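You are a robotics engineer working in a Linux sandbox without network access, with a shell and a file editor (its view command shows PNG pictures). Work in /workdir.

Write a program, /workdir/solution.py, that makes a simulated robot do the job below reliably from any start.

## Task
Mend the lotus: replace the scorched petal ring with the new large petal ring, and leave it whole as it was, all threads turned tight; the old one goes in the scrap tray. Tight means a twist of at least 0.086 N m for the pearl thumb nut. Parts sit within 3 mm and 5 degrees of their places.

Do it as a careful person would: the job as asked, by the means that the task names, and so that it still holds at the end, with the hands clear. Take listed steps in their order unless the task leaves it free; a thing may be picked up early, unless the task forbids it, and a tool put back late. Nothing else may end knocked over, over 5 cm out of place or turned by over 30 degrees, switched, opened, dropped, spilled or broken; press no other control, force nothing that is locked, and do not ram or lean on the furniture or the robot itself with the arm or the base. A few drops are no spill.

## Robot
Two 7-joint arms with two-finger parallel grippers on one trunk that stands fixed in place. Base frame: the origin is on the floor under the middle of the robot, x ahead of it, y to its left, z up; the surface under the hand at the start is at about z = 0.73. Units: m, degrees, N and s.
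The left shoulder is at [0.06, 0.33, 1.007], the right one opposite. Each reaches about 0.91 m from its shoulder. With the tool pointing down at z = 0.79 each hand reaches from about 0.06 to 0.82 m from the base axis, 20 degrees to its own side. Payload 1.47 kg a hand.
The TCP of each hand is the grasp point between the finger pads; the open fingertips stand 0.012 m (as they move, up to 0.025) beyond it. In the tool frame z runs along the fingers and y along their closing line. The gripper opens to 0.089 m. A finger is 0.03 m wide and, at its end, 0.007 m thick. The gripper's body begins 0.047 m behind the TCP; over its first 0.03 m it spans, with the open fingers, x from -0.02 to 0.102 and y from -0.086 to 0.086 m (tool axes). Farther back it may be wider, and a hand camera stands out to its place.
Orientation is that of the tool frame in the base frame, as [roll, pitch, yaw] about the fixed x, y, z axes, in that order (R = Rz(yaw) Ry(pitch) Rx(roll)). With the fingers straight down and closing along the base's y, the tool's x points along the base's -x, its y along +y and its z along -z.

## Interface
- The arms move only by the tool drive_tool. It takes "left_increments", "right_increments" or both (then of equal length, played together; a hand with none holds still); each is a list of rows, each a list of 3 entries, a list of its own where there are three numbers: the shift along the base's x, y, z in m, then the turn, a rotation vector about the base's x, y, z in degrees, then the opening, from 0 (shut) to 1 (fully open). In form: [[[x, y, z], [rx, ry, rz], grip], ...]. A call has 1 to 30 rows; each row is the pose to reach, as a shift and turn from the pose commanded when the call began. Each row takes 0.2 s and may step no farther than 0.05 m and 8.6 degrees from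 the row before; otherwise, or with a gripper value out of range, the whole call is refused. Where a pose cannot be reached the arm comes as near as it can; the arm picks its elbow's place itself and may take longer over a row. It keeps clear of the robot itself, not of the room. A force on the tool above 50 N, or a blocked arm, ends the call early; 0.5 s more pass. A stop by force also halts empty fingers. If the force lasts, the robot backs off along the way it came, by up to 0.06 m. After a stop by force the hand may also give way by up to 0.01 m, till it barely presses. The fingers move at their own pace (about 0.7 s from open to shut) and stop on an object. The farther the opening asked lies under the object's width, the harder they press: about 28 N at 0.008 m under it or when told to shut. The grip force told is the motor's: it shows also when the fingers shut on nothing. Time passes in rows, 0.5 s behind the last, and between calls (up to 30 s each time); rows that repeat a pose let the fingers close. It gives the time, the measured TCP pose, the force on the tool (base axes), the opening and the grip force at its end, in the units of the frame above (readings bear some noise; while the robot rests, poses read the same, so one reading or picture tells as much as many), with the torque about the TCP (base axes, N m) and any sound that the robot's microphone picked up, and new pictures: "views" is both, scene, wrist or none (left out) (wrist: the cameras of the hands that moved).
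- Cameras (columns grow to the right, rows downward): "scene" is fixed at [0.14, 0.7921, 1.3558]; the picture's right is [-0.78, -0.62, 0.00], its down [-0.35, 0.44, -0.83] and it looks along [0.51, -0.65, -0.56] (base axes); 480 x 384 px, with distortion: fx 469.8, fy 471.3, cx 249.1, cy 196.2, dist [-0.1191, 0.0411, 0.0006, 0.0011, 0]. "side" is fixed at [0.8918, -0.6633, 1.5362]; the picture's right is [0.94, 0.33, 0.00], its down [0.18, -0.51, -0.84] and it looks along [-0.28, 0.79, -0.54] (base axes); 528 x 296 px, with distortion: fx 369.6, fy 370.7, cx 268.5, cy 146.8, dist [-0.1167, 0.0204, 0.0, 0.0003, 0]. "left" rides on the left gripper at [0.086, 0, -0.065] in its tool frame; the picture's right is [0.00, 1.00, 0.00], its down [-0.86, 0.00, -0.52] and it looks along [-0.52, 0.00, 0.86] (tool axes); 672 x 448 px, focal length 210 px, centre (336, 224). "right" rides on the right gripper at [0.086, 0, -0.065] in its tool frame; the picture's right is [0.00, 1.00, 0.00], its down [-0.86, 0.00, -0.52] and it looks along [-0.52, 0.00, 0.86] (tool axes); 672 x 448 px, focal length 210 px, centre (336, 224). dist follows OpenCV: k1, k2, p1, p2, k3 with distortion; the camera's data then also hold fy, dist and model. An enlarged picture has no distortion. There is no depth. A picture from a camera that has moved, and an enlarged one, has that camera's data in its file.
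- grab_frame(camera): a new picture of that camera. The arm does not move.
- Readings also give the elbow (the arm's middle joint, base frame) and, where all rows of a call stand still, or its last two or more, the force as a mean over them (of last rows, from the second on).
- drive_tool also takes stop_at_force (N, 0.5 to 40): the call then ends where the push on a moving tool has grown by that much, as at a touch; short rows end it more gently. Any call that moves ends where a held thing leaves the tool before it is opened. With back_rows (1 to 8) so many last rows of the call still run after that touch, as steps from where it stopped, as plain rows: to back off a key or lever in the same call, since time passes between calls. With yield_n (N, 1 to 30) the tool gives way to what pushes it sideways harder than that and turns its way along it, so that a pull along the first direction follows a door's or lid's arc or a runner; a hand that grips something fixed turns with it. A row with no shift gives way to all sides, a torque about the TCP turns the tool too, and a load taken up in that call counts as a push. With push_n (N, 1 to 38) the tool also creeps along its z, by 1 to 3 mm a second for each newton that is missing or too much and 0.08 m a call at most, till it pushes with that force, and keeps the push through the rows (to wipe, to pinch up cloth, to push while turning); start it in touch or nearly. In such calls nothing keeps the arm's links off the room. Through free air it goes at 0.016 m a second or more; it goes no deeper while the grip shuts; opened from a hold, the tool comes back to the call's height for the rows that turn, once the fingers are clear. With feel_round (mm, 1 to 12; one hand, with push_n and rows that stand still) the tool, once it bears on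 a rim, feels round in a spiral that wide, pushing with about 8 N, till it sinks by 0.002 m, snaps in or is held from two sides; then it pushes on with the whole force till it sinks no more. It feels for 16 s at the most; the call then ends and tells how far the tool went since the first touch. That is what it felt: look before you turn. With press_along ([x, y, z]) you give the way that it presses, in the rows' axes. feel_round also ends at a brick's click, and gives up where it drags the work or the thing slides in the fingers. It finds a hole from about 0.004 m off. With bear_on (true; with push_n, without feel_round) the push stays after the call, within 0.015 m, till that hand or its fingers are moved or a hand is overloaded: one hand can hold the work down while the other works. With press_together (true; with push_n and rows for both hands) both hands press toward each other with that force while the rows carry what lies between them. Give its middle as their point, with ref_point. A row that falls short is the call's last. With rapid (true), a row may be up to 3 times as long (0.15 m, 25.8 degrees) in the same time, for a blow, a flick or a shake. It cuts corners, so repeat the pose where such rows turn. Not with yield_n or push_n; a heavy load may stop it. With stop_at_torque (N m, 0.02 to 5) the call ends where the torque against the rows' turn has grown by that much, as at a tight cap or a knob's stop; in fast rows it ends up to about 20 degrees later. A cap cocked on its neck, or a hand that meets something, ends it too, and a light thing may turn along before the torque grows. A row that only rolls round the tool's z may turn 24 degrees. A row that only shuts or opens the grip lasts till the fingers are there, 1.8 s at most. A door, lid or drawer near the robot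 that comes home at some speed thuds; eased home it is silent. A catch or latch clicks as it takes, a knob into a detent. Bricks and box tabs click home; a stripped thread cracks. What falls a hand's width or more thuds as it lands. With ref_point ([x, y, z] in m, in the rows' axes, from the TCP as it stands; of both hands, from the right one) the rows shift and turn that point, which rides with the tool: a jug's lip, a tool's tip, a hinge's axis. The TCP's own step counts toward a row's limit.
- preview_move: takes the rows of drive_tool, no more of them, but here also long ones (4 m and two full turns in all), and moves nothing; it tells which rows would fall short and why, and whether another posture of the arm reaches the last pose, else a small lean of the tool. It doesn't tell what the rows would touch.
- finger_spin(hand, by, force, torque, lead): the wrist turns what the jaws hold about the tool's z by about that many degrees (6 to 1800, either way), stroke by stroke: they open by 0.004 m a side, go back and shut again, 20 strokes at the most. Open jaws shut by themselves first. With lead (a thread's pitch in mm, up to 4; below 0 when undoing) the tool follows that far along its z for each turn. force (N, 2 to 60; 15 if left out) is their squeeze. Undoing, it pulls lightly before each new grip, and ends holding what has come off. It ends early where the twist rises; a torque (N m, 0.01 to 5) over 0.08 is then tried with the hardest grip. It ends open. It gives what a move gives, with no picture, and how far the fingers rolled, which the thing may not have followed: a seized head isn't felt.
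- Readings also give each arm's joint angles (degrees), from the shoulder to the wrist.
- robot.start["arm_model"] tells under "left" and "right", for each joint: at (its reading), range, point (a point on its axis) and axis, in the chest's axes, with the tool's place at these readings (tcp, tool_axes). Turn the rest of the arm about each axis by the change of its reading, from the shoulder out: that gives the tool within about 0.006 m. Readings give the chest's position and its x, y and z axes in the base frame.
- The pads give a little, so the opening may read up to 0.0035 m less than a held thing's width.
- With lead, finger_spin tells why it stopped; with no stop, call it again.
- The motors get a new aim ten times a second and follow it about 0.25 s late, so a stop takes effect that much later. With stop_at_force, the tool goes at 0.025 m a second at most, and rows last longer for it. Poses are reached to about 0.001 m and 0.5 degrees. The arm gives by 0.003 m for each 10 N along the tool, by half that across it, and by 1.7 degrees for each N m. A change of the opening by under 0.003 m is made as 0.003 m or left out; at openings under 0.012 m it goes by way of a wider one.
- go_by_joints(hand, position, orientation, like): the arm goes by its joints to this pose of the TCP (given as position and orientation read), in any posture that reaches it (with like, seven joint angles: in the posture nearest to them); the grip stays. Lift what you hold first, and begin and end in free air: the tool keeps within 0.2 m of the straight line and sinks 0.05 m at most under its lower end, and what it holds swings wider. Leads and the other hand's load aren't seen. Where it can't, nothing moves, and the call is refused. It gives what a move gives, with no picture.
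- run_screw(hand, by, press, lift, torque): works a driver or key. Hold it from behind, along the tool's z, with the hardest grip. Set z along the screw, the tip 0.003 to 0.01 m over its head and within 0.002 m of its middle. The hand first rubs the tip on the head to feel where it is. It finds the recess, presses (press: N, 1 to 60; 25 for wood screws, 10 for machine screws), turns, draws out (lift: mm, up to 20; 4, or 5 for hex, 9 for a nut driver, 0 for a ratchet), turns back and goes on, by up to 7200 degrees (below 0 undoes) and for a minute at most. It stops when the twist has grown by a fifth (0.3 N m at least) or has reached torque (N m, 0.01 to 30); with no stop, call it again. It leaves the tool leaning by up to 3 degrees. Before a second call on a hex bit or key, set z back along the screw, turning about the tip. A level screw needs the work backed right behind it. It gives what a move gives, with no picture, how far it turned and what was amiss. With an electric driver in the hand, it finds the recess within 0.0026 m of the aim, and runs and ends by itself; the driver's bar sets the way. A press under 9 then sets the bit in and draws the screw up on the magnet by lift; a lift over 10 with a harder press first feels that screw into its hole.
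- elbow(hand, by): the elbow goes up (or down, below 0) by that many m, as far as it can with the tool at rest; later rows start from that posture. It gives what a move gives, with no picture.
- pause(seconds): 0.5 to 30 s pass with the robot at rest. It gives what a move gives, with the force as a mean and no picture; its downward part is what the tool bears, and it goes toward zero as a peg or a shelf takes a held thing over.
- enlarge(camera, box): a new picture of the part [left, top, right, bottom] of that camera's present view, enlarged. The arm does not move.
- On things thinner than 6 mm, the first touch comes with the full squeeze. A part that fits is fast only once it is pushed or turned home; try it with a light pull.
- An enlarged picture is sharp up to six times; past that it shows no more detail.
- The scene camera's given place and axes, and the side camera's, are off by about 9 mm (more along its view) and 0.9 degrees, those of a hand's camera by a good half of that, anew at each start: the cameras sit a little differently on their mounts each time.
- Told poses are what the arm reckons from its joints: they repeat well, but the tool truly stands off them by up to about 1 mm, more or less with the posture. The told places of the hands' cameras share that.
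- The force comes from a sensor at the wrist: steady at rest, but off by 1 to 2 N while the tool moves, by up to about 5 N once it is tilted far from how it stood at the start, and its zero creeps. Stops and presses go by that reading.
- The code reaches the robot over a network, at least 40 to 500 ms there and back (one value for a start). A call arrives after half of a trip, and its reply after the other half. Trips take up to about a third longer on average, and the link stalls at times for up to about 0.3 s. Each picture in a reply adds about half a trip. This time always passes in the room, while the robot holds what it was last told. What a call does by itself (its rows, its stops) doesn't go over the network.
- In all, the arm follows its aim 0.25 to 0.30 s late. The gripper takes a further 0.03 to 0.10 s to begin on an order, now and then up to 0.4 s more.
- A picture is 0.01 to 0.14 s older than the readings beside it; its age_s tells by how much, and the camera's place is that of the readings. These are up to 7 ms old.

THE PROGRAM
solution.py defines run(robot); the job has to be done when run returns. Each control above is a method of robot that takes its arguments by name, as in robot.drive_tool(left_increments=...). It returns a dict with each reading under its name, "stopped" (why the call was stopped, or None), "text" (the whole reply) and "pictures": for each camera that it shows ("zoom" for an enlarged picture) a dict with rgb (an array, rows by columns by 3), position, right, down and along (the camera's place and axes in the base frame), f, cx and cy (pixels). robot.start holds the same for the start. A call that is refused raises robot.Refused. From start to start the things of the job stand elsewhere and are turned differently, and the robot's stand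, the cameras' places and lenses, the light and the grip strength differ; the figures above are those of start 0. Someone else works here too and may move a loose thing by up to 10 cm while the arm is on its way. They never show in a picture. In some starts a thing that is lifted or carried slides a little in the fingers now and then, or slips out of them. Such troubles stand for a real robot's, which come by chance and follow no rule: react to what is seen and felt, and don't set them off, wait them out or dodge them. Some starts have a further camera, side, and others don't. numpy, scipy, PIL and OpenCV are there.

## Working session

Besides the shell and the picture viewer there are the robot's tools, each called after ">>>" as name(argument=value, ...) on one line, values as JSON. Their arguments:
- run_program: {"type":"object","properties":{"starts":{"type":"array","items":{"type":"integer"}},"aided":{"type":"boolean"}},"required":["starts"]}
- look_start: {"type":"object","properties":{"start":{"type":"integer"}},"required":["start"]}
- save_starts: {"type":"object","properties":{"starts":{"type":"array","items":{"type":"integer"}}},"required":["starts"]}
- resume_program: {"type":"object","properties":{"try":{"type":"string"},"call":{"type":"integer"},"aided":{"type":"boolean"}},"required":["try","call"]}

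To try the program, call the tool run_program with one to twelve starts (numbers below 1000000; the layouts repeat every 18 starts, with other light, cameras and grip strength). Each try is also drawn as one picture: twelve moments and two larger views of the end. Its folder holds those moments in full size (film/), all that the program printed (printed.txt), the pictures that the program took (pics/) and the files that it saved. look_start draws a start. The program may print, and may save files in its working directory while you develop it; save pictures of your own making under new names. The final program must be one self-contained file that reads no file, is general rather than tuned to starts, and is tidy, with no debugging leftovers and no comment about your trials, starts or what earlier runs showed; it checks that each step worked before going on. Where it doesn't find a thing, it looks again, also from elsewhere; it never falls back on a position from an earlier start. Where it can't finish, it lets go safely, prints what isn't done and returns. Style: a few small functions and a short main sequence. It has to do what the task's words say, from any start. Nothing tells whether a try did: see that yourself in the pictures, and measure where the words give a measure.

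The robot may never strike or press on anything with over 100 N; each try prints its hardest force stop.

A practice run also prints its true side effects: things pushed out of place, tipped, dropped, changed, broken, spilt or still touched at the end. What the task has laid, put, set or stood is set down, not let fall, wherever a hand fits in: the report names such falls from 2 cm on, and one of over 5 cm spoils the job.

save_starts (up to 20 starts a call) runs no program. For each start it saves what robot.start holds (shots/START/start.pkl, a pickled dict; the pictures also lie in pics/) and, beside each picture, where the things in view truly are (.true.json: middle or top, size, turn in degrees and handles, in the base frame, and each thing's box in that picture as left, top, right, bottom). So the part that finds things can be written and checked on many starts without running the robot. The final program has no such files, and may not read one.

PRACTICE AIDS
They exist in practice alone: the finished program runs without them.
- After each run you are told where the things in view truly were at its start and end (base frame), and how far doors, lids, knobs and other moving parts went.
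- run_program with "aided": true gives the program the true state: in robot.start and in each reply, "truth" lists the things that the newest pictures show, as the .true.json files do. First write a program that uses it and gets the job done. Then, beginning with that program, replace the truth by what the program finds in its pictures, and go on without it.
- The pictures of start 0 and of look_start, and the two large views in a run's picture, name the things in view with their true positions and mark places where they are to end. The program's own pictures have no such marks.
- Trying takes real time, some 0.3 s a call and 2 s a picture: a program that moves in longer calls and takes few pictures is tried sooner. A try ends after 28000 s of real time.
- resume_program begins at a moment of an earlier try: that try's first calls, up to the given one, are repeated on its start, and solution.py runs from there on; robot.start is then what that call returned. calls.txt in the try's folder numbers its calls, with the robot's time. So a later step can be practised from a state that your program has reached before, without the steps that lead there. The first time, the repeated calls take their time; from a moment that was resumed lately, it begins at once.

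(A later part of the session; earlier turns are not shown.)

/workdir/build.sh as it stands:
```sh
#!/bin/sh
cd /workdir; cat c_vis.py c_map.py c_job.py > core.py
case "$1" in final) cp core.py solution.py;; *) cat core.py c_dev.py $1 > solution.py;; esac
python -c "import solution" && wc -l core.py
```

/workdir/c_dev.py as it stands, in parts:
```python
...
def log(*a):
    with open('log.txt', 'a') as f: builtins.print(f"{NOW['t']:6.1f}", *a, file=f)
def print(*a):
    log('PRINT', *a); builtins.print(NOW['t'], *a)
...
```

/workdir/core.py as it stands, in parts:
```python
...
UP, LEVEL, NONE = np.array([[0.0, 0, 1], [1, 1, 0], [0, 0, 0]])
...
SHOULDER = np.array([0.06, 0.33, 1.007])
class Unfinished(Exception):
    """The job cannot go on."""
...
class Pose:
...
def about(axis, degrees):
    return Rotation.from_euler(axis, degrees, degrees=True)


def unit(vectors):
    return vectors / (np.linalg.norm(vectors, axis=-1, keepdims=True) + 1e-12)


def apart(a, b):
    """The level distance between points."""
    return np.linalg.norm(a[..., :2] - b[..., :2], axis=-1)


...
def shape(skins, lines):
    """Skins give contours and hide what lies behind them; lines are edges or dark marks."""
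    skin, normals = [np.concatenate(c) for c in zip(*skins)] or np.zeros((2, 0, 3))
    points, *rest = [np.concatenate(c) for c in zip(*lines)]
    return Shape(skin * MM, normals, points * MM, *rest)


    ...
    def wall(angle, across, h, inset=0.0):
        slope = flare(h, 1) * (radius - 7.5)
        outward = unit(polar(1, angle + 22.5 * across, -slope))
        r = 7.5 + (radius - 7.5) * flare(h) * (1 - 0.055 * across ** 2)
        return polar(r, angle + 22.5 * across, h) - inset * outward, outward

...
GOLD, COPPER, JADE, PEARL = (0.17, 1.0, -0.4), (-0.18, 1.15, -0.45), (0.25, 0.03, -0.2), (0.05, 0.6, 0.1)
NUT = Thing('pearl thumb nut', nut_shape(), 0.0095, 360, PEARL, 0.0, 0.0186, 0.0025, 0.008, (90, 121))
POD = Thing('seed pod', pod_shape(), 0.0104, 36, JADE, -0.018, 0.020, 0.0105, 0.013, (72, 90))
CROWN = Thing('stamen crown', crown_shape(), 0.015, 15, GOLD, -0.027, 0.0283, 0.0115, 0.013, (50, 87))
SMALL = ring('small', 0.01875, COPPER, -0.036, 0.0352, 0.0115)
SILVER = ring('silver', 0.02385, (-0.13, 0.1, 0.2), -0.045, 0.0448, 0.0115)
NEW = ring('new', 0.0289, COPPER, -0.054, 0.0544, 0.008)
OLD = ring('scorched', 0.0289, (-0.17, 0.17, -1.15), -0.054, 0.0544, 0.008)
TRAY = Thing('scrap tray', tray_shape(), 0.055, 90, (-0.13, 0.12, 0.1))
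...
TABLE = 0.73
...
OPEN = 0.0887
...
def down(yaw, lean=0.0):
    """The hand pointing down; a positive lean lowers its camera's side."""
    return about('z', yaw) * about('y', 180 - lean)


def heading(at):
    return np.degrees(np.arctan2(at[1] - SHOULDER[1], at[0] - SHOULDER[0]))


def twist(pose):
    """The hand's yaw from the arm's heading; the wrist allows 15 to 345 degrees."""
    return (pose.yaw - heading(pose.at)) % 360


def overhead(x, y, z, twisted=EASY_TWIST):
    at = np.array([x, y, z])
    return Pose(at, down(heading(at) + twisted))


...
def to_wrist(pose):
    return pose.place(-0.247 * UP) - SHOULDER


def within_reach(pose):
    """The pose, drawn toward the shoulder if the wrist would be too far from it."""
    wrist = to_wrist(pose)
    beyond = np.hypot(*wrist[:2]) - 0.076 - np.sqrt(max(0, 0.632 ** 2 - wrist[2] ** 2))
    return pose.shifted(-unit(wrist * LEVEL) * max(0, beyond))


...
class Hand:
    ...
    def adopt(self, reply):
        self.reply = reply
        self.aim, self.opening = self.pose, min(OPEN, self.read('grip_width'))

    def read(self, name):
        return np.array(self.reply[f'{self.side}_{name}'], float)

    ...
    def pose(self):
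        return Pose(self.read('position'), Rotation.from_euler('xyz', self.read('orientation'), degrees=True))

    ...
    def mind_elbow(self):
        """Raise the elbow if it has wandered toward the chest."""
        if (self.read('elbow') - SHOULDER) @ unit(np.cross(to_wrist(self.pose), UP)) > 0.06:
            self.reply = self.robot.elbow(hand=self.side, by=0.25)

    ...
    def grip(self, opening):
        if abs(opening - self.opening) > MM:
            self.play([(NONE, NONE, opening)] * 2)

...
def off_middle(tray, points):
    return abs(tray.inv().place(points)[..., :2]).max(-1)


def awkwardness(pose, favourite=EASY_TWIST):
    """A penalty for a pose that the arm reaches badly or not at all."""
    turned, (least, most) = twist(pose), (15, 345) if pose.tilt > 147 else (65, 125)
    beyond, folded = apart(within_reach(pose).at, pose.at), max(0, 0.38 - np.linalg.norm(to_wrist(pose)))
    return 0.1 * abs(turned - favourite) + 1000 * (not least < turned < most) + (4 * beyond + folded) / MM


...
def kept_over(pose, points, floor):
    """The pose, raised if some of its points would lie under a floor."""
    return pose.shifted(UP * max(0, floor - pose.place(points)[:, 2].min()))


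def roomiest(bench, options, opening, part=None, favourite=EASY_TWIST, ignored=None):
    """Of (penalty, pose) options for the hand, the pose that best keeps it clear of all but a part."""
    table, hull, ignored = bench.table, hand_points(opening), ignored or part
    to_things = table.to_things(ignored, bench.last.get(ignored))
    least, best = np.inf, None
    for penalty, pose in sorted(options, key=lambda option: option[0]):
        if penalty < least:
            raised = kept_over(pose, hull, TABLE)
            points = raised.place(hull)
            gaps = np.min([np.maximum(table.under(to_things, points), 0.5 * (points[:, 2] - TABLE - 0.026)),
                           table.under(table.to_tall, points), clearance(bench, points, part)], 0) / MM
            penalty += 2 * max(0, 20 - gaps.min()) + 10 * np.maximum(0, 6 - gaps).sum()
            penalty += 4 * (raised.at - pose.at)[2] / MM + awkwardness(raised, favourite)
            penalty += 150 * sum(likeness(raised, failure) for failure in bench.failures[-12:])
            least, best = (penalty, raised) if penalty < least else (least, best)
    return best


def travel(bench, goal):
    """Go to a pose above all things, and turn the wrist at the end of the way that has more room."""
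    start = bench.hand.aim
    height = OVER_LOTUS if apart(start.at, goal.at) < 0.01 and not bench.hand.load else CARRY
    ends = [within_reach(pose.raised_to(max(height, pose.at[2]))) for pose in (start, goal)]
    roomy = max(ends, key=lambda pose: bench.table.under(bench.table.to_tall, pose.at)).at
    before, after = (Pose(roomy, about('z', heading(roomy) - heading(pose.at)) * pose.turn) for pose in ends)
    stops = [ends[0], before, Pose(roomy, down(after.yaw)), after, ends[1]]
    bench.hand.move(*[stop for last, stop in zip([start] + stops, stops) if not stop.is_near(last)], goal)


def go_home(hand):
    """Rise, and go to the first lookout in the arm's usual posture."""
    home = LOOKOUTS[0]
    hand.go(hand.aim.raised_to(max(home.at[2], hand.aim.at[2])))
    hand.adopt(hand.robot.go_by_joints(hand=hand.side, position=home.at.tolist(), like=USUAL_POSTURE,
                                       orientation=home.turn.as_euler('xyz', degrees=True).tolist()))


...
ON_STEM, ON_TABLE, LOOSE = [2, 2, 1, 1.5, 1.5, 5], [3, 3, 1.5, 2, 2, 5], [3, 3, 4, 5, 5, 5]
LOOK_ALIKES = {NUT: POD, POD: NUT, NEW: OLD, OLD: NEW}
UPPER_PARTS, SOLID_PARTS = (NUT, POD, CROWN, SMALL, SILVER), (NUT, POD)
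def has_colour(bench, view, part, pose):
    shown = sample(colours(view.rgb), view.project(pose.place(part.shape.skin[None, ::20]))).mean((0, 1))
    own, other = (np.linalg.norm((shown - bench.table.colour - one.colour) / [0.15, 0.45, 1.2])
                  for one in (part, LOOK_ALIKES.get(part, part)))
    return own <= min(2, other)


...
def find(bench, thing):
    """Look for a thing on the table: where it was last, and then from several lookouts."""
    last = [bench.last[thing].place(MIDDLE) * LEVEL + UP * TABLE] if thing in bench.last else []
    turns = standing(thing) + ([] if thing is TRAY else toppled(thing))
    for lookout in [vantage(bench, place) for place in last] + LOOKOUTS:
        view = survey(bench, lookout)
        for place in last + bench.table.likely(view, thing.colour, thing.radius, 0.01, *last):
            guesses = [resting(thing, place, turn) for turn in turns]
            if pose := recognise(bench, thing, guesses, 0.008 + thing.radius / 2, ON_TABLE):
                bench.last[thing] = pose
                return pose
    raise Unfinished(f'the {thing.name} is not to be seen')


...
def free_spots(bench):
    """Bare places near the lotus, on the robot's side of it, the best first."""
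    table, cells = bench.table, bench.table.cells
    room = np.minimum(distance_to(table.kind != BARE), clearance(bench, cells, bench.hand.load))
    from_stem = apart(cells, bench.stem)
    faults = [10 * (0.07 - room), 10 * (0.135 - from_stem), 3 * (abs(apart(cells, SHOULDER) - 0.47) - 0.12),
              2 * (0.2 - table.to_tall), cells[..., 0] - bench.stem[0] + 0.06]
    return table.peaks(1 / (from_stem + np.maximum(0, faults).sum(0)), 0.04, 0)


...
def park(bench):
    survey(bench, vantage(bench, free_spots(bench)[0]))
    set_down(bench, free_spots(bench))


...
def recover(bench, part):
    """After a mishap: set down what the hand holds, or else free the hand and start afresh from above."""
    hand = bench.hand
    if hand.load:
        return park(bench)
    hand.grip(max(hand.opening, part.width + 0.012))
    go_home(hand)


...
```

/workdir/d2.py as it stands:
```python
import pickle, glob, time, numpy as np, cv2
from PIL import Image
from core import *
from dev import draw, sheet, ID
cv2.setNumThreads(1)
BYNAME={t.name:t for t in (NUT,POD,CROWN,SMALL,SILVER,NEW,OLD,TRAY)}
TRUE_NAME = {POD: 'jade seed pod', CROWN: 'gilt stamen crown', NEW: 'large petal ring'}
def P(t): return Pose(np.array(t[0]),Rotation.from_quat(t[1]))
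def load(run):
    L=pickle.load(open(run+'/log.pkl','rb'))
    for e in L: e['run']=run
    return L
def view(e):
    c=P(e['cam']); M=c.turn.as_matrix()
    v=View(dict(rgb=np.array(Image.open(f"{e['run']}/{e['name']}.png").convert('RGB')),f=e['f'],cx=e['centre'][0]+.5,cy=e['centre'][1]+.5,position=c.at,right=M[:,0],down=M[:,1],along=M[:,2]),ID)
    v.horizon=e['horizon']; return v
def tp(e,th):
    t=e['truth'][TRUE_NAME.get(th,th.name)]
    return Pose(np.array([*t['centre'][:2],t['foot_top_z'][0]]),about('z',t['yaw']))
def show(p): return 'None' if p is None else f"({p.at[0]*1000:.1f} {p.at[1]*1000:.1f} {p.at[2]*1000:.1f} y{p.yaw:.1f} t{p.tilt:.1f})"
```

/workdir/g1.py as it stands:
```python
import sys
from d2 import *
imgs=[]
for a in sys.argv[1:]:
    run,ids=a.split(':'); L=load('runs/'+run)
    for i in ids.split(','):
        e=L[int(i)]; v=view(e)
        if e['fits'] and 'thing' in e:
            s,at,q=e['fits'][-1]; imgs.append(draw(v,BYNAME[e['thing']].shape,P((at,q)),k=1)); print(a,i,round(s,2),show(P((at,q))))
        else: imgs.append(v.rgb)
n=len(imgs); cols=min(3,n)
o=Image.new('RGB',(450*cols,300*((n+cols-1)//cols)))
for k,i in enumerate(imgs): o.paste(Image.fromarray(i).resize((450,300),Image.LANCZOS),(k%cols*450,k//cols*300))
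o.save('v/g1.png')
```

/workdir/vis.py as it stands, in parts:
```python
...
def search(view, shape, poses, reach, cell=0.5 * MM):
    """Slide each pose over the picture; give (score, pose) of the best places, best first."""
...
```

View /workdir/v/g1.png

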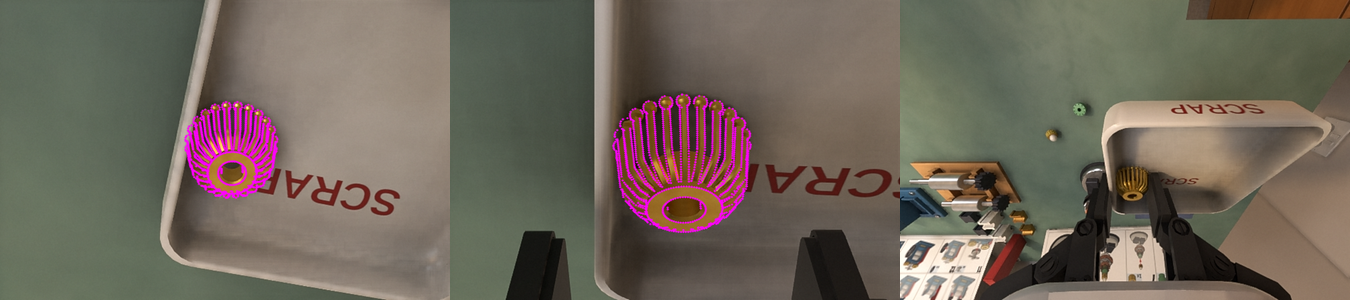

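```bash
cd /workdir && grep -n 'STOP' runs/021_start12/log.txt | cut -c1-260 | head; t=$(grep 'STOP' runs/021_start12/log.txt | grep -v left.the | head -1 | awk '{print $1}'); awk -v t=$t '$1>t-45 && $1<t+25' runs/021_start12/log.txt | grep -v wide | cut -c1-150; python - <<'E'
import pickle,glob
s=pickle.load(open(sorted(glob.glob('/workdir/shots/*/start.pkl'))[0],'rb'))
print(s['arm_model']['left'])
E
```

```text
289: 486.2     . d 13 [0.3865 0.1896 0.7611] [-179.1 -59.1 -90.8] [0.0 -0.5 0.2] 0.0202 16.5 [91, -69, -117, 152, -22, 24, -98] STOP stopped in row 6 (left hand): the arm was blocked (forearm on something outside); the commanded pose is now the measured the le
 445.7     . d 4 [0.4713 0.2464 0.9203] [180.0 0.1 -149.9] [-0.2 -0.3 0.0] 0.0317 0.1  
 445.7 > pick_up seed pod
 445.7   best (459.5 257.6 759.0 y-44.8 t170.0) twist 325 z [ 0.12 -0.12 -0.98] awk 38 0.1s
 447.9     . d 2 [0.4711 0.2463 0.9202] [-180.0 0.1 -150.0] [-0.1 -0.1 0.1] 0.0349 0.1  
 452.5     . d 18 [0.4711 0.2463 0.9201] [-180.0 0.3 -8.1] [-0.2 -0.2 0.1] 0.0349 0.1 [34, -6, -22, 132, -3, 55, 6] 
 456.9     . d 18 [0.4713 0.2462 0.92] [179.9 -0.1 133.9] [0.1 -0.2 0.2] 0.0349 0.1 [28, -6, -16, 132, -2, 54, 147] 
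 459.1     . d 7 [0.4597 0.2577 0.7892] [-179.9 10.1 135.3] [0.3 -0.2 0.3] 0.0349 0.0  
 459.1   see 053 seed pod OK 0.56 (471.7 246.4 739.6 y135.2 t90.1) ERR 0.3 0.7 12.6 yaw -17.8 truetilt 90 n=12 1.0s
 461.6     . d 1 [0.4597 0.2576 0.789] [-179.9 10.1 135.3] [0.1 -0.2 0.3] 0.0349 0.1  
 463.9     . d 7 [0.46 0.2578 0.758] [-179.9 10.1 135.3] [-0.1 -0.1 0.6] 0.0349 0.0  
 465.8     . d 2 [0.46 0.2577 0.7581] [-179.9 10.1 135.3] [0.0 -0.1 0.5] 0.0202 16.6  
 466.9     . d 1 [0.4596 0.2576 0.7699] [-179.9 10.1 135.3] [0.0 0.0 0.1] 0.0202 16.2  
 466.9 > park
 466.9   best (426.0 86.0 920.0 y-75.0 t180.0) twist 319 z [ 0. -0. -1.] awk 28 0.1s
 466.9 > survey
 471.3     . d 17 [0.4261 0.0852 0.9201] [-179.8 -0.3 105.2] [-0.1 0.0 0.0] 0.0202 16.4 [43, -2, -9, 127, 0, 55, 139] 
 471.3 > set_down
 471.3   best (384.0 185.3 754.4 y90.0 t120.0) twist 114 z [-0.   -0.87 -0.5 ] awk 32 0.8s
 477.5     . d 18 [0.3841 0.1855 0.9197] [-179.9 -0.2 12.3] [0.0 -0.2 0.0] 0.0202 16.1 [54, -22, -28, 144, -12, 56, 47] 
 481.9     . d 18 [0.3841 0.1848 0.9203] [-180.0 -37.4 -90.3] [-0.3 -0.1 -0.2] 0.0202 16.3 [73, -52, -68, 154, -16, 43, -67] 
 484.3     . d 8 [0.3847 0.1864 0.7677] [-179.8 -59.9 -90.2] [0.1 -0.5 0.1] 0.0202 16.2   the left forearm leant on something, up to 21 N
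 486.2     . d 13 [0.3865 0.1896 0.7611] [-179.1 -59.1 -90.8] [0.0 -0.5 0.2] 0.0202 16.5 [91, -69, -117, 152, -22, 24, -98] STOP stopped in row 6 (lef
 487.8     . d 2 [0.3866 0.1899 0.7603] [-178.9 -59.0 -90.9] [-0.2 -0.3 0.4] 0.0324 0.0   the left forearm leant on something, up to 12 N hardest pres
 488.8     . d 1 [0.3862 0.19 0.7807] [-179.0 -59.0 -90.8] [-0.3 -0.4 0.3] 0.0324 0.0   the left forearm leant on something, up to 11 N hardest press 
 488.8 > clear seed pod
 488.8   best (386.6 174.5 920.0 y15.0 t180.0) twist 40 z [ 0.  0. -1.] awk 1 0.0s
 488.8 > survey
 493.3     . d 18 [0.3862 0.1744 0.9199] [179.9 -14.0 -147.9] [-0.1 -0.4 0.2] 0.0324 0.1 [101, -45, -72, 134, -31, 72, -98]  hardest press of base, tr
 495.2     . d 5 [0.3863 0.1748 0.9195] [-179.8 -0.2 -165.1] [-0.2 -0.5 0.3] 0.0324 0.1   hardest press of base, trunk or arm so far: 57 N
 495.2   see 056 seed pod OK 0.81 (386.9 176.6 728.4 y24.5 t0.2) ERR -0.1 0.6 -1.6 yaw 0.5 truetilt 0 n=280 3.6s
 495.2 RESULT seed pod ok {'c': array([0.387, 0.176, 0.739]), 'foot': 0.73, 'yaw': -156.0, 'tilt': 0}
 495.2   best (522.9 107.8 920.0 y15.0 t180.0) twist 41 z [ 0.  0. -1.] awk 1 0.1s
 495.2 > survey
 502.9     . d 6 [0.5229 0.1081 0.9195] [179.8 -0.1 -165.0] [-0.4 -0.3 0.4] 0.0324 0.0   hardest press of base, trunk or arm so far: 57 N
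 502.9   see 058 new petal ring OK 0.71 (523.1 107.8 728.5 y20.7 t0.1) ERR 0.1 0.8 -1.5 yaw -0.3 truetilt 0 n=24 2.0s
 502.9   best (386.9 176.6 920.0 y15.0 t180.0) twist 40 z [ 0.  0. -1.] awk 1 0.0s
 502.9 > survey
 508.6     . d 6 [0.3862 0.1764 0.9193] [179.8 -0.1 -165.0] [-0.2 -0.6 0.5] 0.0324 0.1   hardest press of base, trunk or arm so far: 57 N
 508.6   see 060 seed pod OK 0.81 (386.9 176.6 728.3 y24.4 t0.1) ERR -0.1 0.6 -1.7 yaw 0.4 truetilt 0 n=280 4.3s
 508.6   best (386.9 176.6 920.0 y15.0 t180.0) twist 40 z [ 0.  0. -1.] awk 1 0.1s
 508.6 > survey
{'at': [-63.8, -21.64, 36.5, 106.63, 12.68, 91.04, 150.9], 'range': [[-175.0, 175.0], [-116.0, 118.0], [-175.0, 175.0], [-3.0, 181.0], [-175.0, 175.0], [-95.0, 178.0], [-175.0, 175.0]], 'point': [[0.06, 0.33, 0.0], [0.06, 0.33, 0.0], [0.0123, 0.233, 0.2723], [0.0576, 0.2544, 0.2879], [0.3641, 0.4052, 0.3697], [0.3641, 0.4052, 0.3697], [0.4305, 0.4421, 0.2727]], 'axis': [[0.0, 0.0, -1.0], [-0.8972, 0.4415, 0.0], [0.1629, 0.3309, -0.9295], [-0.4771, 0.851, 0.2194], [-0.8741, -0.4854, -0.0181], [-0.4855, 0.8742, -0.0001], [0.0, 0.0001, 1.0]], 'slides': [False, False, False, False, False, False, False], 'tcp': [0.4305, 0.442, 0.1229], 'tool_axes': [[-1.0, 0.0009, 0.0], [0.0009, 1.0, -0.0001], [0.0, -0.0001, -1.0]]}
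```

```bash
cd /workdir && cat > fk.py <<'E'
import pickle,glob,numpy as np
from scipy.spatial.transform import Rotation as R
M=pickle.load(open(sorted(glob.glob('/workdir/shots/*/start.pkl'))[0],'rb'))['arm_model']['left']
def fk(q):
    pts=np.array(M['point']+[M['tcp']],float); ax=np.array(M['axis'],float)
    for i in range(7):
        r=R.from_rotvec(ax[i]*np.radians(q[i]-M['at'][i])); c=pts[i].copy()
        pts[i+1:]=r.apply(pts[i+1:]-c)+c
        if i<6: ax[i+1:]=r.apply(ax[i+1:])
    return pts+[0,0,1.007]
S=np.array([.06,.33,1.007])
def meas(q):
    p=fk(q); w=p[4]-S; n=np.cross(w,[0,0,1]); n/=np.linalg.norm(n)
    return p[3],p[4],(p[3]-S)@n,np.linalg.norm(w),np.hypot(*w[:2])
if __name__=='__main__':
    for q in [[17,-5,0,100,0,85,0],[28,-6,-16,132,-2,54,0],[43,-2,-9,127,0,55,0],[54,-22,-28,144,-12,56,47],[73,-52,-68,154,-16,43,-67],[91,-69,-117,152,-22,24,-98],[101,-45,-72,134,-31,72,-98],[29,46,3,88,42,65,0]]:
        e,w,m,d,h=meas(q); print(q,np.round(e,2),np.round(w,2),round(m,3),round(d,3),round(h,3))
    import re
    rows=[]
    for f in sorted(glob.glob('runs/01[6-9]*/log.txt')+glob.glob('runs/02*/log.txt')):
        for l in open(f):
            m=re.search(r'\[(-?\d+), (-?\d+), (-?\d+), (-?\d+), (-?\d+), (-?\d+), (-?\d+)\]',l)
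            if m and float(l.split()[0])>12:
                q=list(map(int,m.groups())); rows.append((f[5:-8],l.split()[0],q,*meas(q)[2:]))
    a=np.array([r[3:] for r in rows]); print(len(a)); print(np.round(np.percentile(a,[0,0.1,1,5,50,95,99,99.9,100],axis=0).T,3))
    for r in sorted(rows,key=lambda r:r[4])[:14]: print(r[:3],np.round(r[3:],3))
    print([ (f,sum('leant' in l for l in open(f))) for f in glob.glob('runs/*/log.txt') if any('leant' in l for l in open(f))])
E
python fk.py; grep -h '\. e ' runs/02*/log.txt | cut -c1-200 | head
```

```text
[17, -5, 0, 100, 0, 85, 0] [0.09 0.32 1.3 ] [0.42 0.22 1.35] 0.0 0.509 0.375
[28, -6, -16, 132, -2, 54, 0] [0.08 0.33 1.3 ] [0.4  0.26 1.16] -0.008 0.379 0.345
[43, -2, -9, 127, 0, 55, 0] [0.1  0.31 1.3 ] [0.36 0.13 1.17] -0.002 0.401 0.367
[54, -22, -28, 144, -12, 56, 47] [0.04 0.4  1.3 ] [0.32 0.23 1.17] -0.056 0.322 0.279
[73, -52, -68, 154, -16, 43, -67] [0.04 0.55 1.2 ] [0.32 0.36 1.1 ] -0.224 0.273 0.257
[91, -69, -117, 152, -22, 24, -98] [0.11 0.61 1.09] [0.31 0.4  0.9 ] -0.259 0.283 0.261
[101, -45, -72, 134, -31, 72, -98] [0.15 0.51 1.23] [0.39 0.27 1.16] -0.196 0.37 0.335
[29, 46, 3, 88, 42, 65, 0] [0.27 0.21 1.17] [0.53 0.05 0.99] -0.006 0.548 0.547
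2896
[[-0.282 -0.281 -0.197 -0.108  0.005  0.091  0.113  0.163  0.163]
 [ 0.196  0.24   0.293  0.342  0.501  0.617  0.632  0.638  0.641]
 [ 0.194  0.224  0.273  0.312  0.481  0.595  0.63   0.637  0.637]]
('019_start7', '308.4', [66, -9, -54, 169, 19, -3, 142]) [-0.038  0.196  0.196]
('019_start7', '310.9', [96, -9, -85, 169, 18, -8, 141]) [-0.047  0.196  0.194]
('017_start17', '390.7', [30, -38, -55, 164, 47, 42, -119]) [-0.156  0.222  0.212]
('020_start7', '963.3', [-10, -4, 21, 160, -56, 12, -92]) [0.007 0.242 0.242]
('021_start7', '475.1', [14, -26, 0, 158, 0, 35, 2]) [0.    0.253 0.225]
('017_start17', '395.1', [80, -44, -112, 158, 62, 22, -158]) [-0.194  0.253  0.245]
('020_start7', '1398.0', [21, 1, -6, 157, -66, 6, -99]) [0.001 0.258 0.258]
('020_start12', '396.4', [82, -16, -91, 157, 8, 14, 106]) [-0.08   0.258  0.258]
('020_start12', '356.9', [57, -70, -89, 156, -39, 33, -56]) [-0.273  0.263  0.263]
('021_start7', '714.0', [10, -2, 8, 156, -42, 29, -64]) [0.001 0.263 0.262]
('020_start12', '343.2', [59, -77, -91, 155, -50, 37, -49]) [-0.282  0.268  0.268]
('017_start17', '289.7', [65, 4, -28, 154, 5, 23, -163]) [0.009 0.273 0.273]
('021_start12', '481.9', [73, -52, -68, 154, -16, 43, -67]) [-0.224  0.273  0.257]
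('020_start7', '1400.6', [21, 5, -7, 154, -78, 5, -89]) [0.003 0.273 0.273]
[('runs/020_start12/log.txt', 19), ('runs/021_start12/log.txt', 4), ('runs/015_start4/log.txt', 13)]
 166.8     . e 0 [0.5976 0.1801 0.8789] [-180.0 0.0 129.3] [0.0 -0.1 0.0] 0.0184 22.8 [39, 24, -26, 103, 13, 56, 136] 
 214.2     . e 0 [0.6417 0.3883 0.7736] [-180.0 0.1 -116.7] [0.1 -0.1 -0.1] 0.0544 18.5 [10, 38, -18, 100, 15, 45, -132] 
 634.0     . e 0 [0.4532 0.2587 0.7841] [-179.8 -60.2 -90.2] [0.1 -0.1 0.1] 0.0324 0.1 [-4, 26, -14, 131, 67, 74, -158]  hardest press of base, trunk or arm so far: 57 N
 300.4     . e 0 [0.4095 0.2651 0.7769] [-179.7 -55.0 -120.4] [-0.4 0.0 -0.3] 0.0324 0.2 [8, 30, -22, 122, 46, 82, -165] 
 517.0     . e 0 [0.3226 0.077 0.7754] [-180.0 -59.9 -119.7] [-0.8 0.4 -0.3] 0.032 0.0 [32, 23, -18, 139, 70, 72, -162] 
 149.6     . e 0 [0.5978 0.0798 0.8788] [179.9 0.1 119.8] [0.2 0.0 -0.5] 0.0187 20.7 [51, 32, -32, 93, 19, 60, 133] 
 170.8     . e 0 [0.6476 0.08 0.8792] [179.9 -0.1 122.0] [-0.3 0.3 -0.3] 0.0189 22.3 [28, 38, -6, 78, 4, 64, 143] 
 325.2     . e 0 [0.5085 0.1552 0.7757] [180.0 -60.0 -89.9] [-1.2 0.0 -0.6] 0.0316 0.1 [0, 31, -1, 124, 76, 64, -151] 
 864.0     . e 0 [0.5557 0.0622 0.9197] [180.0 -0.2 -40.4] [-0.8 0.2 -0.5] 0.0691 0.0 [58, 24, -35, 99, 15, 62, -22] 
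 911.5     . e 0 [0.6473 0.0796 0.893] [179.9 0.0 -108.0] [-0.7 0.8 -0.2] 0.0664 0.0 [39, 39, -23, 77, 16, 68, -94] 
```

```bash
cd /workdir && for r in 020_start12 015_start4; do grep -B2 'leant' runs/$r/log.txt | grep '    \. ' | cut -c1-210 | head -7; echo; done; ls runs/021_start12/film | head -20; ls shots | tr '\n' ' '
```

```text
 335.0     . d 21 [0.4377 0.3217 0.9203] [-179.9 -0.1 88.4] [-0.1 -0.3 -0.1] 0.0202 18.1 [51, -21, -47, 139, -18, 57, 105] 
 340.1     . d 21 [0.4376 0.3215 0.9196] [179.8 -14.2 -60.0] [0.0 -0.3 0.4] 0.0202 18.5 [70, -54, -68, 143, -44, 61, -28] 
 343.2     . d 10 [0.4389 0.3212 0.8822] [-178.9 -49.3 -61.6] [0.3 -0.1 0.4] 0.0202 18.7 [59, -77, -91, 155, -50, 37, -49] STOP stopped in row 8 (left hand): the arm was blocked (forearm on something outside); 
 418.4     . d 21 [0.4021 0.1999 0.92] [-179.7 0.1 -3.7] [0.0 -0.3 0.4] 0.0202 18.4 [96, -45, -65, 139, -43, 71, 53]  hardest press of base, trunk or arm so far: 53 N
 423.2     . d 21 [0.4026 0.2001 0.9208] [-179.2 -28.1 -90.7] [0.0 0.0 0.0] 0.0202 18.2 [90, -81, -72, 145, -55, 69, -36] STOP stopped in row 17 (left hand): the arm was blocked (forearm on something outside); 
 433.2     . d 21 [0.4025 0.2006 0.9197] [179.9 -33.8 -90.0] [-0.3 -0.4 0.1] 0.0202 18.2 [86, -81, -75, 146, -51, 64, -41] STOP stopped in row 15 (left hand): the arm was blocked (forearm on something outside);
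 442.3     . d 21 [0.4029 0.2016 0.92] [-179.1 -39.7 -90.5] [0.5 0.4 -0.1] 0.0202 18.2 [84, -83, -78, 148, -50, 60, -45] STOP stopped in row 16 (left hand): the arm was blocked (forearm on something outside); t

 318.9     . d 2 [0.5983 0.0806 0.8493] [-179.8 -0.1 -172.1] [-0.1 0.3 0.0] 0.028 16.6 
 321.1     . d 8 [0.5979 0.0804 0.8874] [-179.9 -0.1 -172.2] [-0.2 0.4 -0.2] 0.028 16.4 
 324.6     . d 21 [0.4649 0.1258 0.9218] [-179.7 -26.5 -147.9] [0.2 0.4 -0.3] 0.028 16.3 STOP stopped in row 15 (left hand): the arm was blocked (forearm on something outside); the commanded pose is now the mea
 325.9     . d 2 [0.4652 0.1254 0.9215] [-179.7 -26.5 -147.8] [0.0 0.3 -0.2] 0.0408 0.2  the left forearm leant on something, up to 11 N heard: thud
 327.2     . d 2 [0.4646 0.1252 0.9224] [-179.7 -26.5 -147.8] [-0.1 0.3 -0.2] 0.0476 0.1  the left forearm leant on something, up to 11 N
 330.6     . d 13 [0.5982 0.0807 0.8921] [180.0 0.2 -170.1] [0.1 0.6 0.0] 0.0476 0.1  the left forearm leant on something, up to 11 N
 351.4     . d 2 [0.5168 0.1086 0.9206] [180.0 -0.1 -165.1] [-0.1 0.5 -0.1] 0.0504 0.0 

00_0s.png
01_40s.png
02_73s.png
03_97s.png
04_140s.png
05_208s.png
06_298s.png
07_429s.png
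08_594s.png
09_698s.png
10_815s.png
11_933s.png
0 1 10 11 12 13 14 15 16 17 2 3 4 5 6 7 8 9 
```

View /workdir/runs/021_start12/film.png

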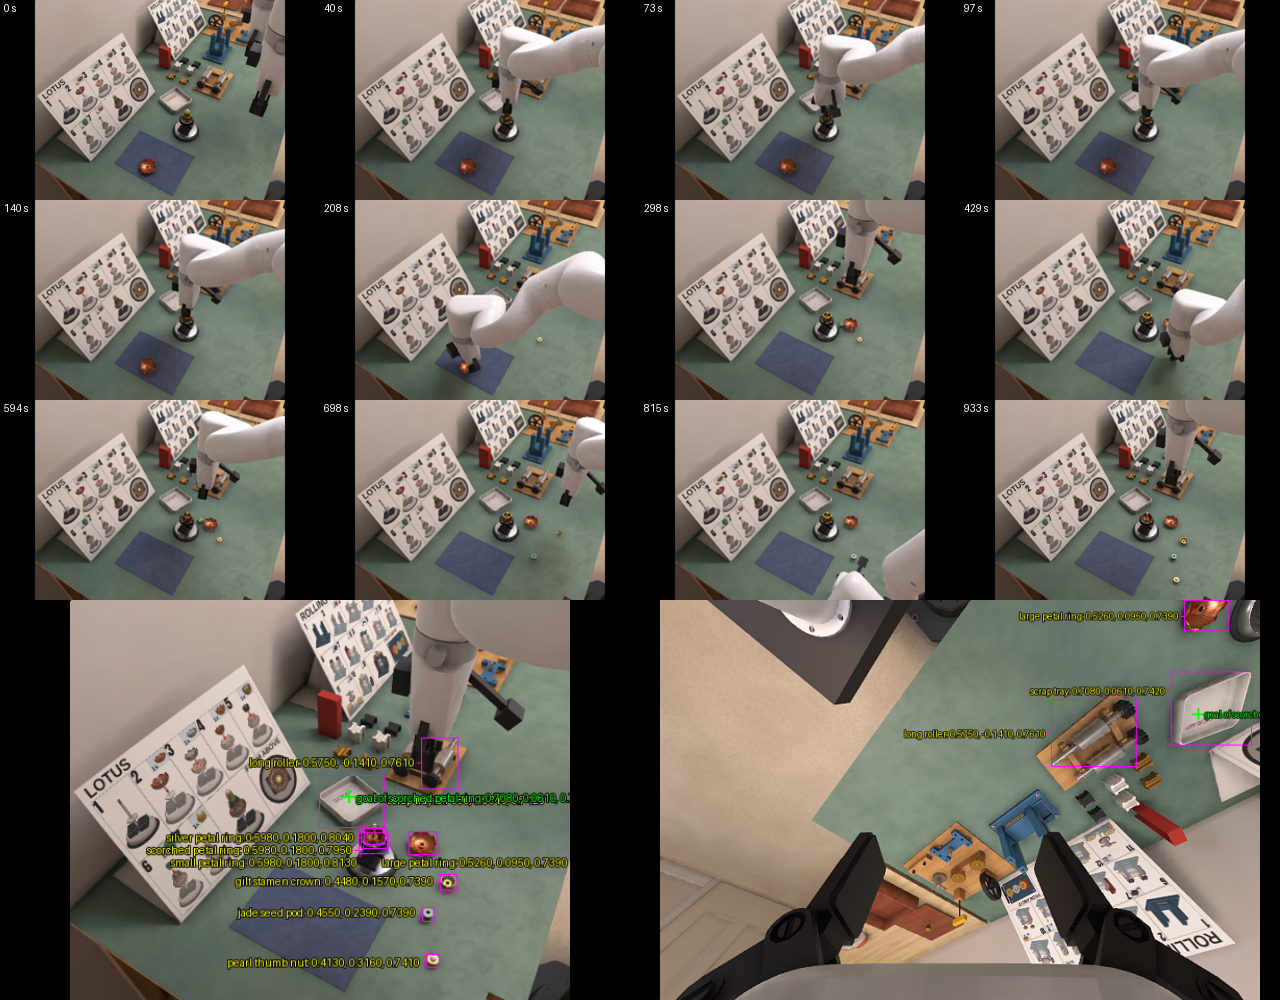

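```bash
cd /workdir && awk '$1>190 && $1<406' runs/022_start6/log.txt | grep -E 'see|wide' | sed 's/pearl thumb //' | cut -c1-120 | head -50
```

```text
 200.9   see 010 nut NO 0.56 (588.7 77.5 839.9 y0.1 t0.4) ERR 110.7 79.5 113.9 yaw 97.1 truetilt 46 n=1 0.4s
 202.8   see 011 nut NO 0.57 (588.7 77.5 839.8 y0.1 t0.5) ERR 110.6 79.6 113.8 yaw 97.1 truetilt 46 n=4 0.6s
 206.6   see 012 nut NO 0.58 (595.3 71.5 840.1 y0.1 t0.1) ERR 117.3 73.5 114.1 yaw 97.1 truetilt 46 n=4 0.6s
 211.9   wide 013_wide
 211.9   see 014 nut NO 0.46 (468.7 -8.8 745.2 y37.5 t116.0) ERR -1.3 -1.2 19.2 yaw 134.5 truetilt 46 n=92 1.7s
 211.9   see 015 nut NO 0.47 (468.6 -8.9 745.2 y37.3 t114.7) ERR -1.3 -1.3 19.2 yaw 134.3 truetilt 46 n=92 2.4s
 211.9   see 016 nut NO 0.18 (545.1 -150.3 745.9 y-0.4 t115.0) ERR 76.9 -147.9 19.9 yaw 96.6 truetilt 46 n=92 1.8s
 211.9   see 017 nut NO 0.22 (568.6 -185.8 740.8 y134.4 t83.3) ERR 83.1 -176.0 14.8 yaw -128.6 truetilt 46 n=92 2.3s
 211.9   see 018 nut NO 0.20 (561.9 -198.6 742.6 y85.1 t92.0) ERR 84.8 -185.7 16.6 yaw -177.9 truetilt 46 n=92 2.1s
 211.9   see 019 nut NO 0.24 (576.0 97.4 746.2 y145.1 t121.4) ERR 90.1 104.4 20.2 yaw -117.9 truetilt 46 n=92 1.9s
 211.9   see 020 nut NO 0.14 (565.8 -228.8 744.5 y-176.4 t121.0) ERR 78.5 -227.4 18.5 yaw -79.4 truetilt 46 n=92 1.3s
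 235.2   wide 021_wide
 235.2   see 022 nut NO 0.42 (478.3 -1.6 746.4 y-132.9 t133.5) ERR -4.7 -5.7 20.4 yaw -35.9 truetilt 46 n=92 1.8s
 235.2   see 023 nut NO 0.40 (478.2 -1.1 747.2 y-128.3 t133.5) ERR -4.8 -5.2 21.2 yaw -31.3 truetilt 46 n=92 1.9s
 235.2   see 024 nut NO 0.30 (644.2 16.5 746.4 y164.5 t121.8) ERR 157.2 20.4 20.4 yaw -98.5 truetilt 46 n=92 1.6s
 235.2   see 025 nut NO 0.17 (547.5 -147.0 749.2 y-74.7 t115.9) ERR 71.0 -154.7 23.2 yaw 22.3 truetilt 46 n=92 1.6s
 235.2   see 026 nut NO 0.13 (551.7 -172.6 741.3 y104.0 t83.3) ERR 71.2 -160.1 15.3 yaw -159.0 truetilt 46 n=92 1.6s
 235.2   see 027 nut NO 0.14 (671.8 -159.7 739.4 y159.7 t89.6) ERR 183.6 -153.9 13.4 yaw -103.3 truetilt 46 n=92 1.1s
 235.2   see 028 nut NO 0.20 (579.0 -210.5 741.9 y-158.5 t87.5) ERR 90.8 -212.6 15.9 yaw -61.5 truetilt 46 n=92 1.7s
 253.5   wide 029_wide
 253.5   see 030 nut NO 0.40 (477.9 -2.5 743.6 y-131.6 t129.6) ERR -5.6 -6.9 17.6 yaw -34.6 truetilt 46 n=92 1.5s
 253.5   see 031 nut NO 0.42 (477.8 -2.6 743.2 y-133.8 t129.7) ERR -5.6 -7.0 17.2 yaw -36.8 truetilt 46 n=92 1.5s
 253.5   see 032 nut NO 0.28 (595.1 47.8 745.9 y-150.4 t116.2) ERR 108.3 45.5 19.9 yaw -53.4 truetilt 46 n=92 1.5s
 253.5   see 033 nut NO 0.30 (539.9 -151.9 742.2 y-0.3 t90.6) ERR 72.7 -149.9 16.2 yaw 96.7 truetilt 46 n=92 1.5s
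 253.5   see 034 nut NO 0.30 (616.8 53.4 735.0 y0.1 t12.6) ERR 138.5 57.7 9.0 yaw 97.1 truetilt 46 n=92 1.5s
 253.5   see 035 nut NO 0.15 (658.0 -155.8 744.3 y-16.9 t120.9) ERR 189.0 -156.6 18.3 yaw 80.1 truetilt 46 n=92 1.1s
 253.5   see 036 nut NO 0.29 (610.4 50.4 737.2 y-0.6 t14.0) ERR 130.0 53.6 11.2 yaw 96.4 truetilt 46 n=92 1.5s
 272.2   wide 037_wide
 272.2   see 038 nut NO 0.41 (464.5 -4.7 749.4 y9.3 t105.8) ERR -3.4 -0.3 23.4 yaw 106.3 truetilt 46 n=92 1.5s
 272.2   see 039 nut NO 0.43 (464.3 -4.6 749.7 y9.0 t106.2) ERR -3.5 -0.2 23.7 yaw 106.0 truetilt 46 n=92 1.5s
 272.2   see 040 nut NO 0.15 (545.7 -201.6 744.5 y-68.7 t120.4) ERR 71.1 -208.3 18.5 yaw 28.3 truetilt 46 n=92 1.1s
 272.2   see 041 nut NO 0.20 (539.3 -143.7 748.4 y-20.9 t125.1) ERR 69.4 -145.3 22.4 yaw 76.1 truetilt 46 n=92 1.5s
 272.2   see 042 nut NO 0.41 (563.0 -240.1 751.7 y-169.3 t130.6) ERR 76.7 -238.1 25.7 yaw -72.3 truetilt 46 n=92 1.5s
 272.2   see 043 nut NO 0.41 (562.6 -242.6 752.2 y-169.0 t130.7) ERR 76.3 -240.7 26.2 yaw -72.0 truetilt 46 n=92 1.6s
 272.2   see 044 nut NO 0.35 (563.0 -257.5 751.8 y-168.3 t130.2) ERR 76.7 -255.6 25.8 yaw -71.3 truetilt 46 n=92 1.5s
 295.1   wide 045_wide
 295.1   see 046 nut NO 0.45 (479.1 0.3 744.2 y-132.9 t133.3) ERR -3.5 -4.2 18.2 yaw -35.9 truetilt 46 n=92 1.5s
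 295.1   see 047 nut NO 0.41 (479.6 0.6 745.2 y-133.2 t133.5) ERR -2.9 -3.9 19.2 yaw -36.2 truetilt 46 n=92 1.6s
 295.1   see 048 nut NO 0.28 (571.5 68.6 744.6 y-89.8 t118.3) ERR 93.4 61.0 18.6 yaw 7.2 truetilt 46 n=92 1.5s
 295.1   see 049 nut NO 0.30 (574.0 108.5 741.8 y-110.7 t86.4) ERR 92.2 100.3 15.8 yaw -13.7 truetilt 46 n=92 2.3s
 295.1   see 050 nut NO 0.19 (554.2 -147.1 733.0 y-0.6 t10.9) ERR 77.9 -146.3 7.0 yaw 96.4 truetilt 46 n=92 1.8s
 295.1   see 051 nut NO 0.32 (680.6 -155.1 741.7 y179.8 t88.5) ERR 191.7 -153.1 15.7 yaw -83.2 truetilt 46 n=92 2.5s
 295.1   see 052 nut NO 0.27 (563.2 -204.6 749.2 y11.7 t113.7) ERR 95.2 -201.8 23.2 yaw 108.7 truetilt 46 n=92 1.7s
 320.8   wide 053_wide
 320.8   see 054 nut NO 0.42 (470.4 -10.0 744.4 y55.0 t123.5) ERR -2.2 -0.8 18.4 yaw 152.0 truetilt 46 n=92 2.0s
 320.8   see 055 nut NO 0.42 (470.1 -10.8 747.8 y59.1 t118.1) ERR -2.4 -0.9 21.8 yaw 156.1 truetilt 46 n=92 1.6s
 320.8   see 056 nut NO 0.21 (551.0 -142.7 742.7 y-91.2 t74.9) ERR 72.4 -151.2 16.7 yaw 5.8 truetilt 46 n=92 2.3s
 320.8   see 057 nut NO 0.39 (621.6 126.5 751.5 y60.1 t136.2) ERR 146.7 135.4 25.5 yaw 157.1 truetilt 46 n=92 2.2s
 320.8   see 058 nut NO 0.31 (648.3 102.1 748.5 y45.1 t129.6) ERR 176.3 110.0 22.5 yaw 142.1 truetilt 46 n=92 2.3s
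 320.8   see 059 nut NO 0.24 (665.4 -153.0 742.5 y165.2 t75.2) ERR 177.3 -148.1 16.5 yaw -97.8 truetilt 46 n=92 2.2s
```

```bash
cd /workdir && export OMP_NUM_THREADS=1; python g1.py 022_start6:14,22,30,38,46,54; python - <<'E'
from d2 import *
L=load('runs/022_start6')
for e in L[13:80]:
    if 'wide' in e['name']: t=e['truth']['pearl thumb nut']; print(e['name'],e['t'],t['centre'],t['tilt'],t['yaw'])
for e in L[80::20]:
    t=e['truth']['pearl thumb nut']; print(e['name'],e['t'],t['centre'],t['tilt'],t['yaw'])
E
```

```text
022_start6:14,22,30,38,46,54 14 0.46 (468.7 -8.8 745.2 y37.5 t116.0)
022_start6:14,22,30,38,46,54 22 0.42 (478.3 -1.6 746.4 y-132.9 t133.5)
022_start6:14,22,30,38,46,54 30 0.4 (477.9 -2.5 743.6 y-131.6 t129.6)
022_start6:14,22,30,38,46,54 38 0.41 (464.5 -4.7 749.4 y9.3 t105.8)
022_start6:14,22,30,38,46,54 46 0.45 (479.1 0.3 744.2 y-132.9 t133.3)
022_start6:14,22,30,38,46,54 54 0.42 (470.4 -10.0 744.4 y55.0 t123.5)
013_wide 211.9 [0.478, -0.002, 0.742] 46 -97.0
021_wide 235.2 [0.478, -0.002, 0.742] 46 -97.0
029_wide 253.5 [0.478, -0.002, 0.742] 46 -97.0
037_wide 272.2 [0.478, -0.002, 0.742] 46 -97.0
045_wide 295.1 [0.478, -0.002, 0.742] 46 -97.0
053_wide 320.8 [0.478, -0.002, 0.742] 46 -97.0
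061_wide 345.8 [0.478, -0.002, 0.742] 46 -97.0
069_wide 372.0 [0.478, -0.002, 0.742] 46 -97.0
077_wide 405.4 [0.478, -0.002, 0.742] 46 -97.0
080_close 405.4 [0.478, -0.002, 0.742] 46 -97.0
100_close 580.1 [0.478, -0.002, 0.742] 46 -97.0
120_wide 714.4 [0.478, -0.002, 0.742] 46 -97.0
140_close 988.0 [0.503, 0.027, 0.739] 122 -42.0
160_close 1132.7 [0.49, 0.017, 0.739] 122 20.0
180_close 1292.4 [0.49, 0.017, 0.739] 122 20.0
200_close 1425.5 [0.49, 0.017, 0.739] 122 20.0
220_close 1586.3 [0.49, 0.017, 0.739] 122 20.0
240_close 1764.0 [0.49, 0.017, 0.739] 122 20.0
260_close 1821.5 [0.49, 0.017, 0.739] 122 20.0
```

View /workdir/v/g1.png

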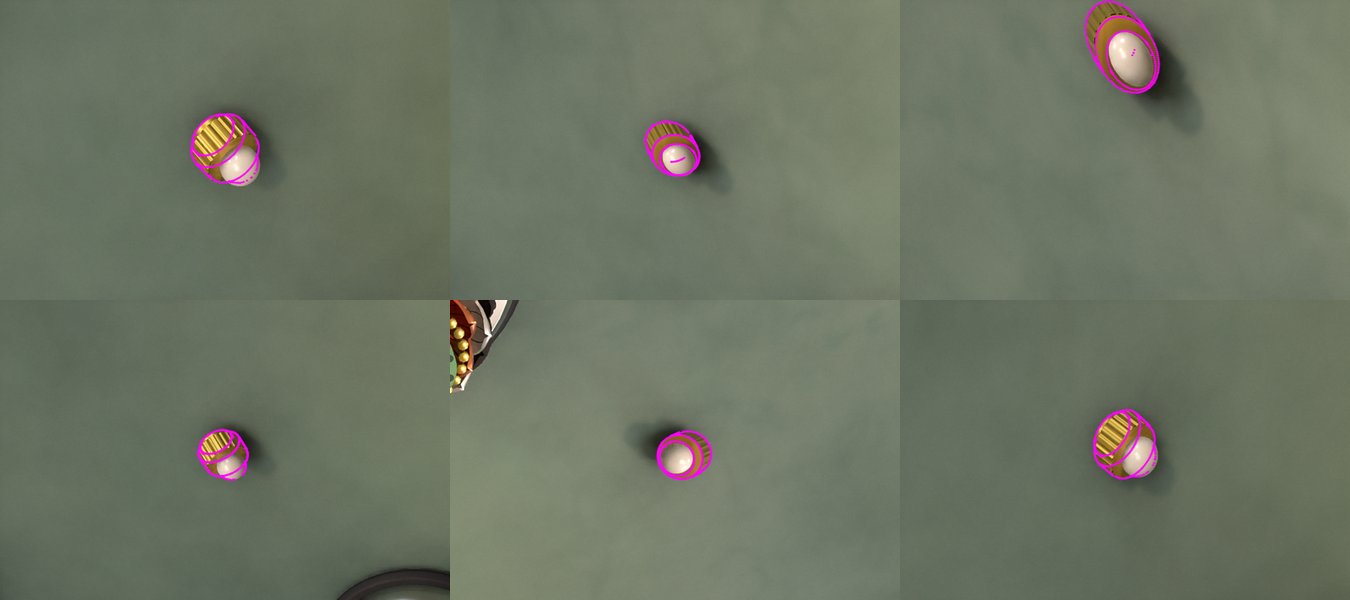

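```bash
cd /workdir && cp c_job.py c_job_v4.py && python - <<'E'
import re
def sub(f,a,b):
    s=open(f).read(); assert s.count(a)==1,(f,a,s.count(a)); open(f,'w').write(s.replace(a,b))
sub('c_vis.py',"0.0025, 0.008, (90, 121))","0.0025, 0.008, (46, 90, 121))")
J='c_job.py'
sub(J,"LOOK_ALIKES = {NUT: POD, POD: NUT, NEW: OLD, OLD: NEW}","LOOK_ALIKES = {NUT: [POD], POD: [NUT], NEW: [OLD], OLD: [NEW, SILVER]}")
sub(J,"""    own, other = (np.linalg.norm((shown - bench.table.colour - one.colour) / [0.15, 0.45, 1.2])
                  for one in (part, LOOK_ALIKES.get(part, part)))
    return own <= min(2, other)""","""    own, *others = (np.linalg.norm((shown - bench.table.colour - one.colour) / [0.15, 0.45, 1.2])
                    for one in [part] + LOOK_ALIKES.get(part, []))
    return own < min([2] + others)""")
sub(J,"""        self.aim, self.opening = self.pose, min(OPEN, self.read('grip_width'))
""","""        self.aim = self.pose
        if not self.load:
            self.opening = min(OPEN, self.read('grip_width'))
""")
sub(J,'''        """Raise the elbow if it has wandered toward the chest."""
        if (self.read('elbow') - SHOULDER) @ unit(np.cross(to_wrist(self.pose), UP)) > 0.06:''','''        """Raise the elbow if it has wandered to one side."""
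        if abs((self.read('elbow') - SHOULDER) @ unit(np.cross(to_wrist(self.pose), UP))) > 0.06:''')
sub(J,"""    turned, (least, most) = twist(pose), (15, 345) if pose.tilt > 147 else (65, 125)
    beyond, folded = apart(within_reach(pose).at, pose.at), max(0, 0.38 - np.linalg.norm(to_wrist(pose)))
""","""    turned, (least, most, nearest) = twist(pose), (15, 345, 0.38) if pose.tilt > 147 else (65, 125, 0.48)
    beyond, folded = apart(within_reach(pose).at, pose.at), max(0, nearest - np.linalg.norm(to_wrist(pose)))
""")
sub(J,"""    before, after = (Pose(roomy, about('z', heading(roomy) - heading(pose.at)) * pose.turn) for pose in ends)
    stops = [ends[0], before, Pose(roomy, down(after.yaw)), after, ends[1]]
""","""    stops = [ends[0], *[overhead(*roomy, twist(pose)) for pose in ends], ends[1]]
""")
sub(J,"3 * (abs(apart(cells, SHOULDER) - 0.47) - 0.12)","3 * (abs(apart(cells, SHOULDER) - 0.49) - 0.1)")
sub(J,'''def awkwardness(pose''','''def straddles_tray(bench, points):
    """Whether some points lie on both sides of the tray's wall."""
    low = points[points[:, 2] < TABLE + 0.024]
    return TRAY in bench.last and len(set(off_middle(bench.last[TRAY], low) < 0.05)) > 1


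def awkwardness(pose''')
sub(J,"""            penalty += 2 * max(0, 20 - gaps.min()) + 10 * np.maximum(0, 6 - gaps).sum()
""","""            penalty += 2 * max(0, 20 - gaps.min()) + 10 * np.maximum(0, 6 - gaps).sum()
            penalty += 5000 * straddles_tray(bench, points)
""")
sub(J,"""                bench.last[thing] = pose
                return pose
    raise Unfinished(f'the {thing.name} is not to be seen')""","""                bench.last[thing] = kept_over(pose, thing.shape.lines, TABLE)
                return bench.last[thing]
    raise Unfinished(f'the {thing.name} is not to be seen')""")
sub(J,'''    """After a mishap: set down what the hand holds, or else free the hand and start afresh from above."""
    hand = bench.hand
    if hand.load:
        return park(bench)
    hand.grip(max(hand.opening, part.width + 0.012))
    go_home(hand)
''','''    """After a mishap: start afresh from above, with nothing in the hand."""
    hand = bench.hand
    if not hand.load:
        hand.grip(max(hand.opening, part.width + 0.012))
    go_home(hand)
    if hand.load:
        park(bench)
''')
E
python - <<'E'
import sys; sys.path.insert(0,'/workdir')
import os; os.chdir('/workdir'); os.system('./build.sh')
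from core import *
for t in (NUT,POD,CROWN,SMALL,NEW,TRAY):
    print(t.name, t.shape.lines[:,2].min(), t.shape.lines[:,2].max(), t.shape.skin[:,2].max() if len(t.shape.skin) else None)
E
```

```text
1307 core.py
pearl thumb nut 0.0 0.0121 0.02179082164971946
seed pod 0.0 0.018000000000000002 0.018000000000000002
stamen crown 0.0 0.009000000000000001 0.018644150221900784
small petal ring 0.0 0.0195 0.0195
new petal ring 0.0 0.0195 0.0195
scrap tray 0.0235 0.0235 None
```

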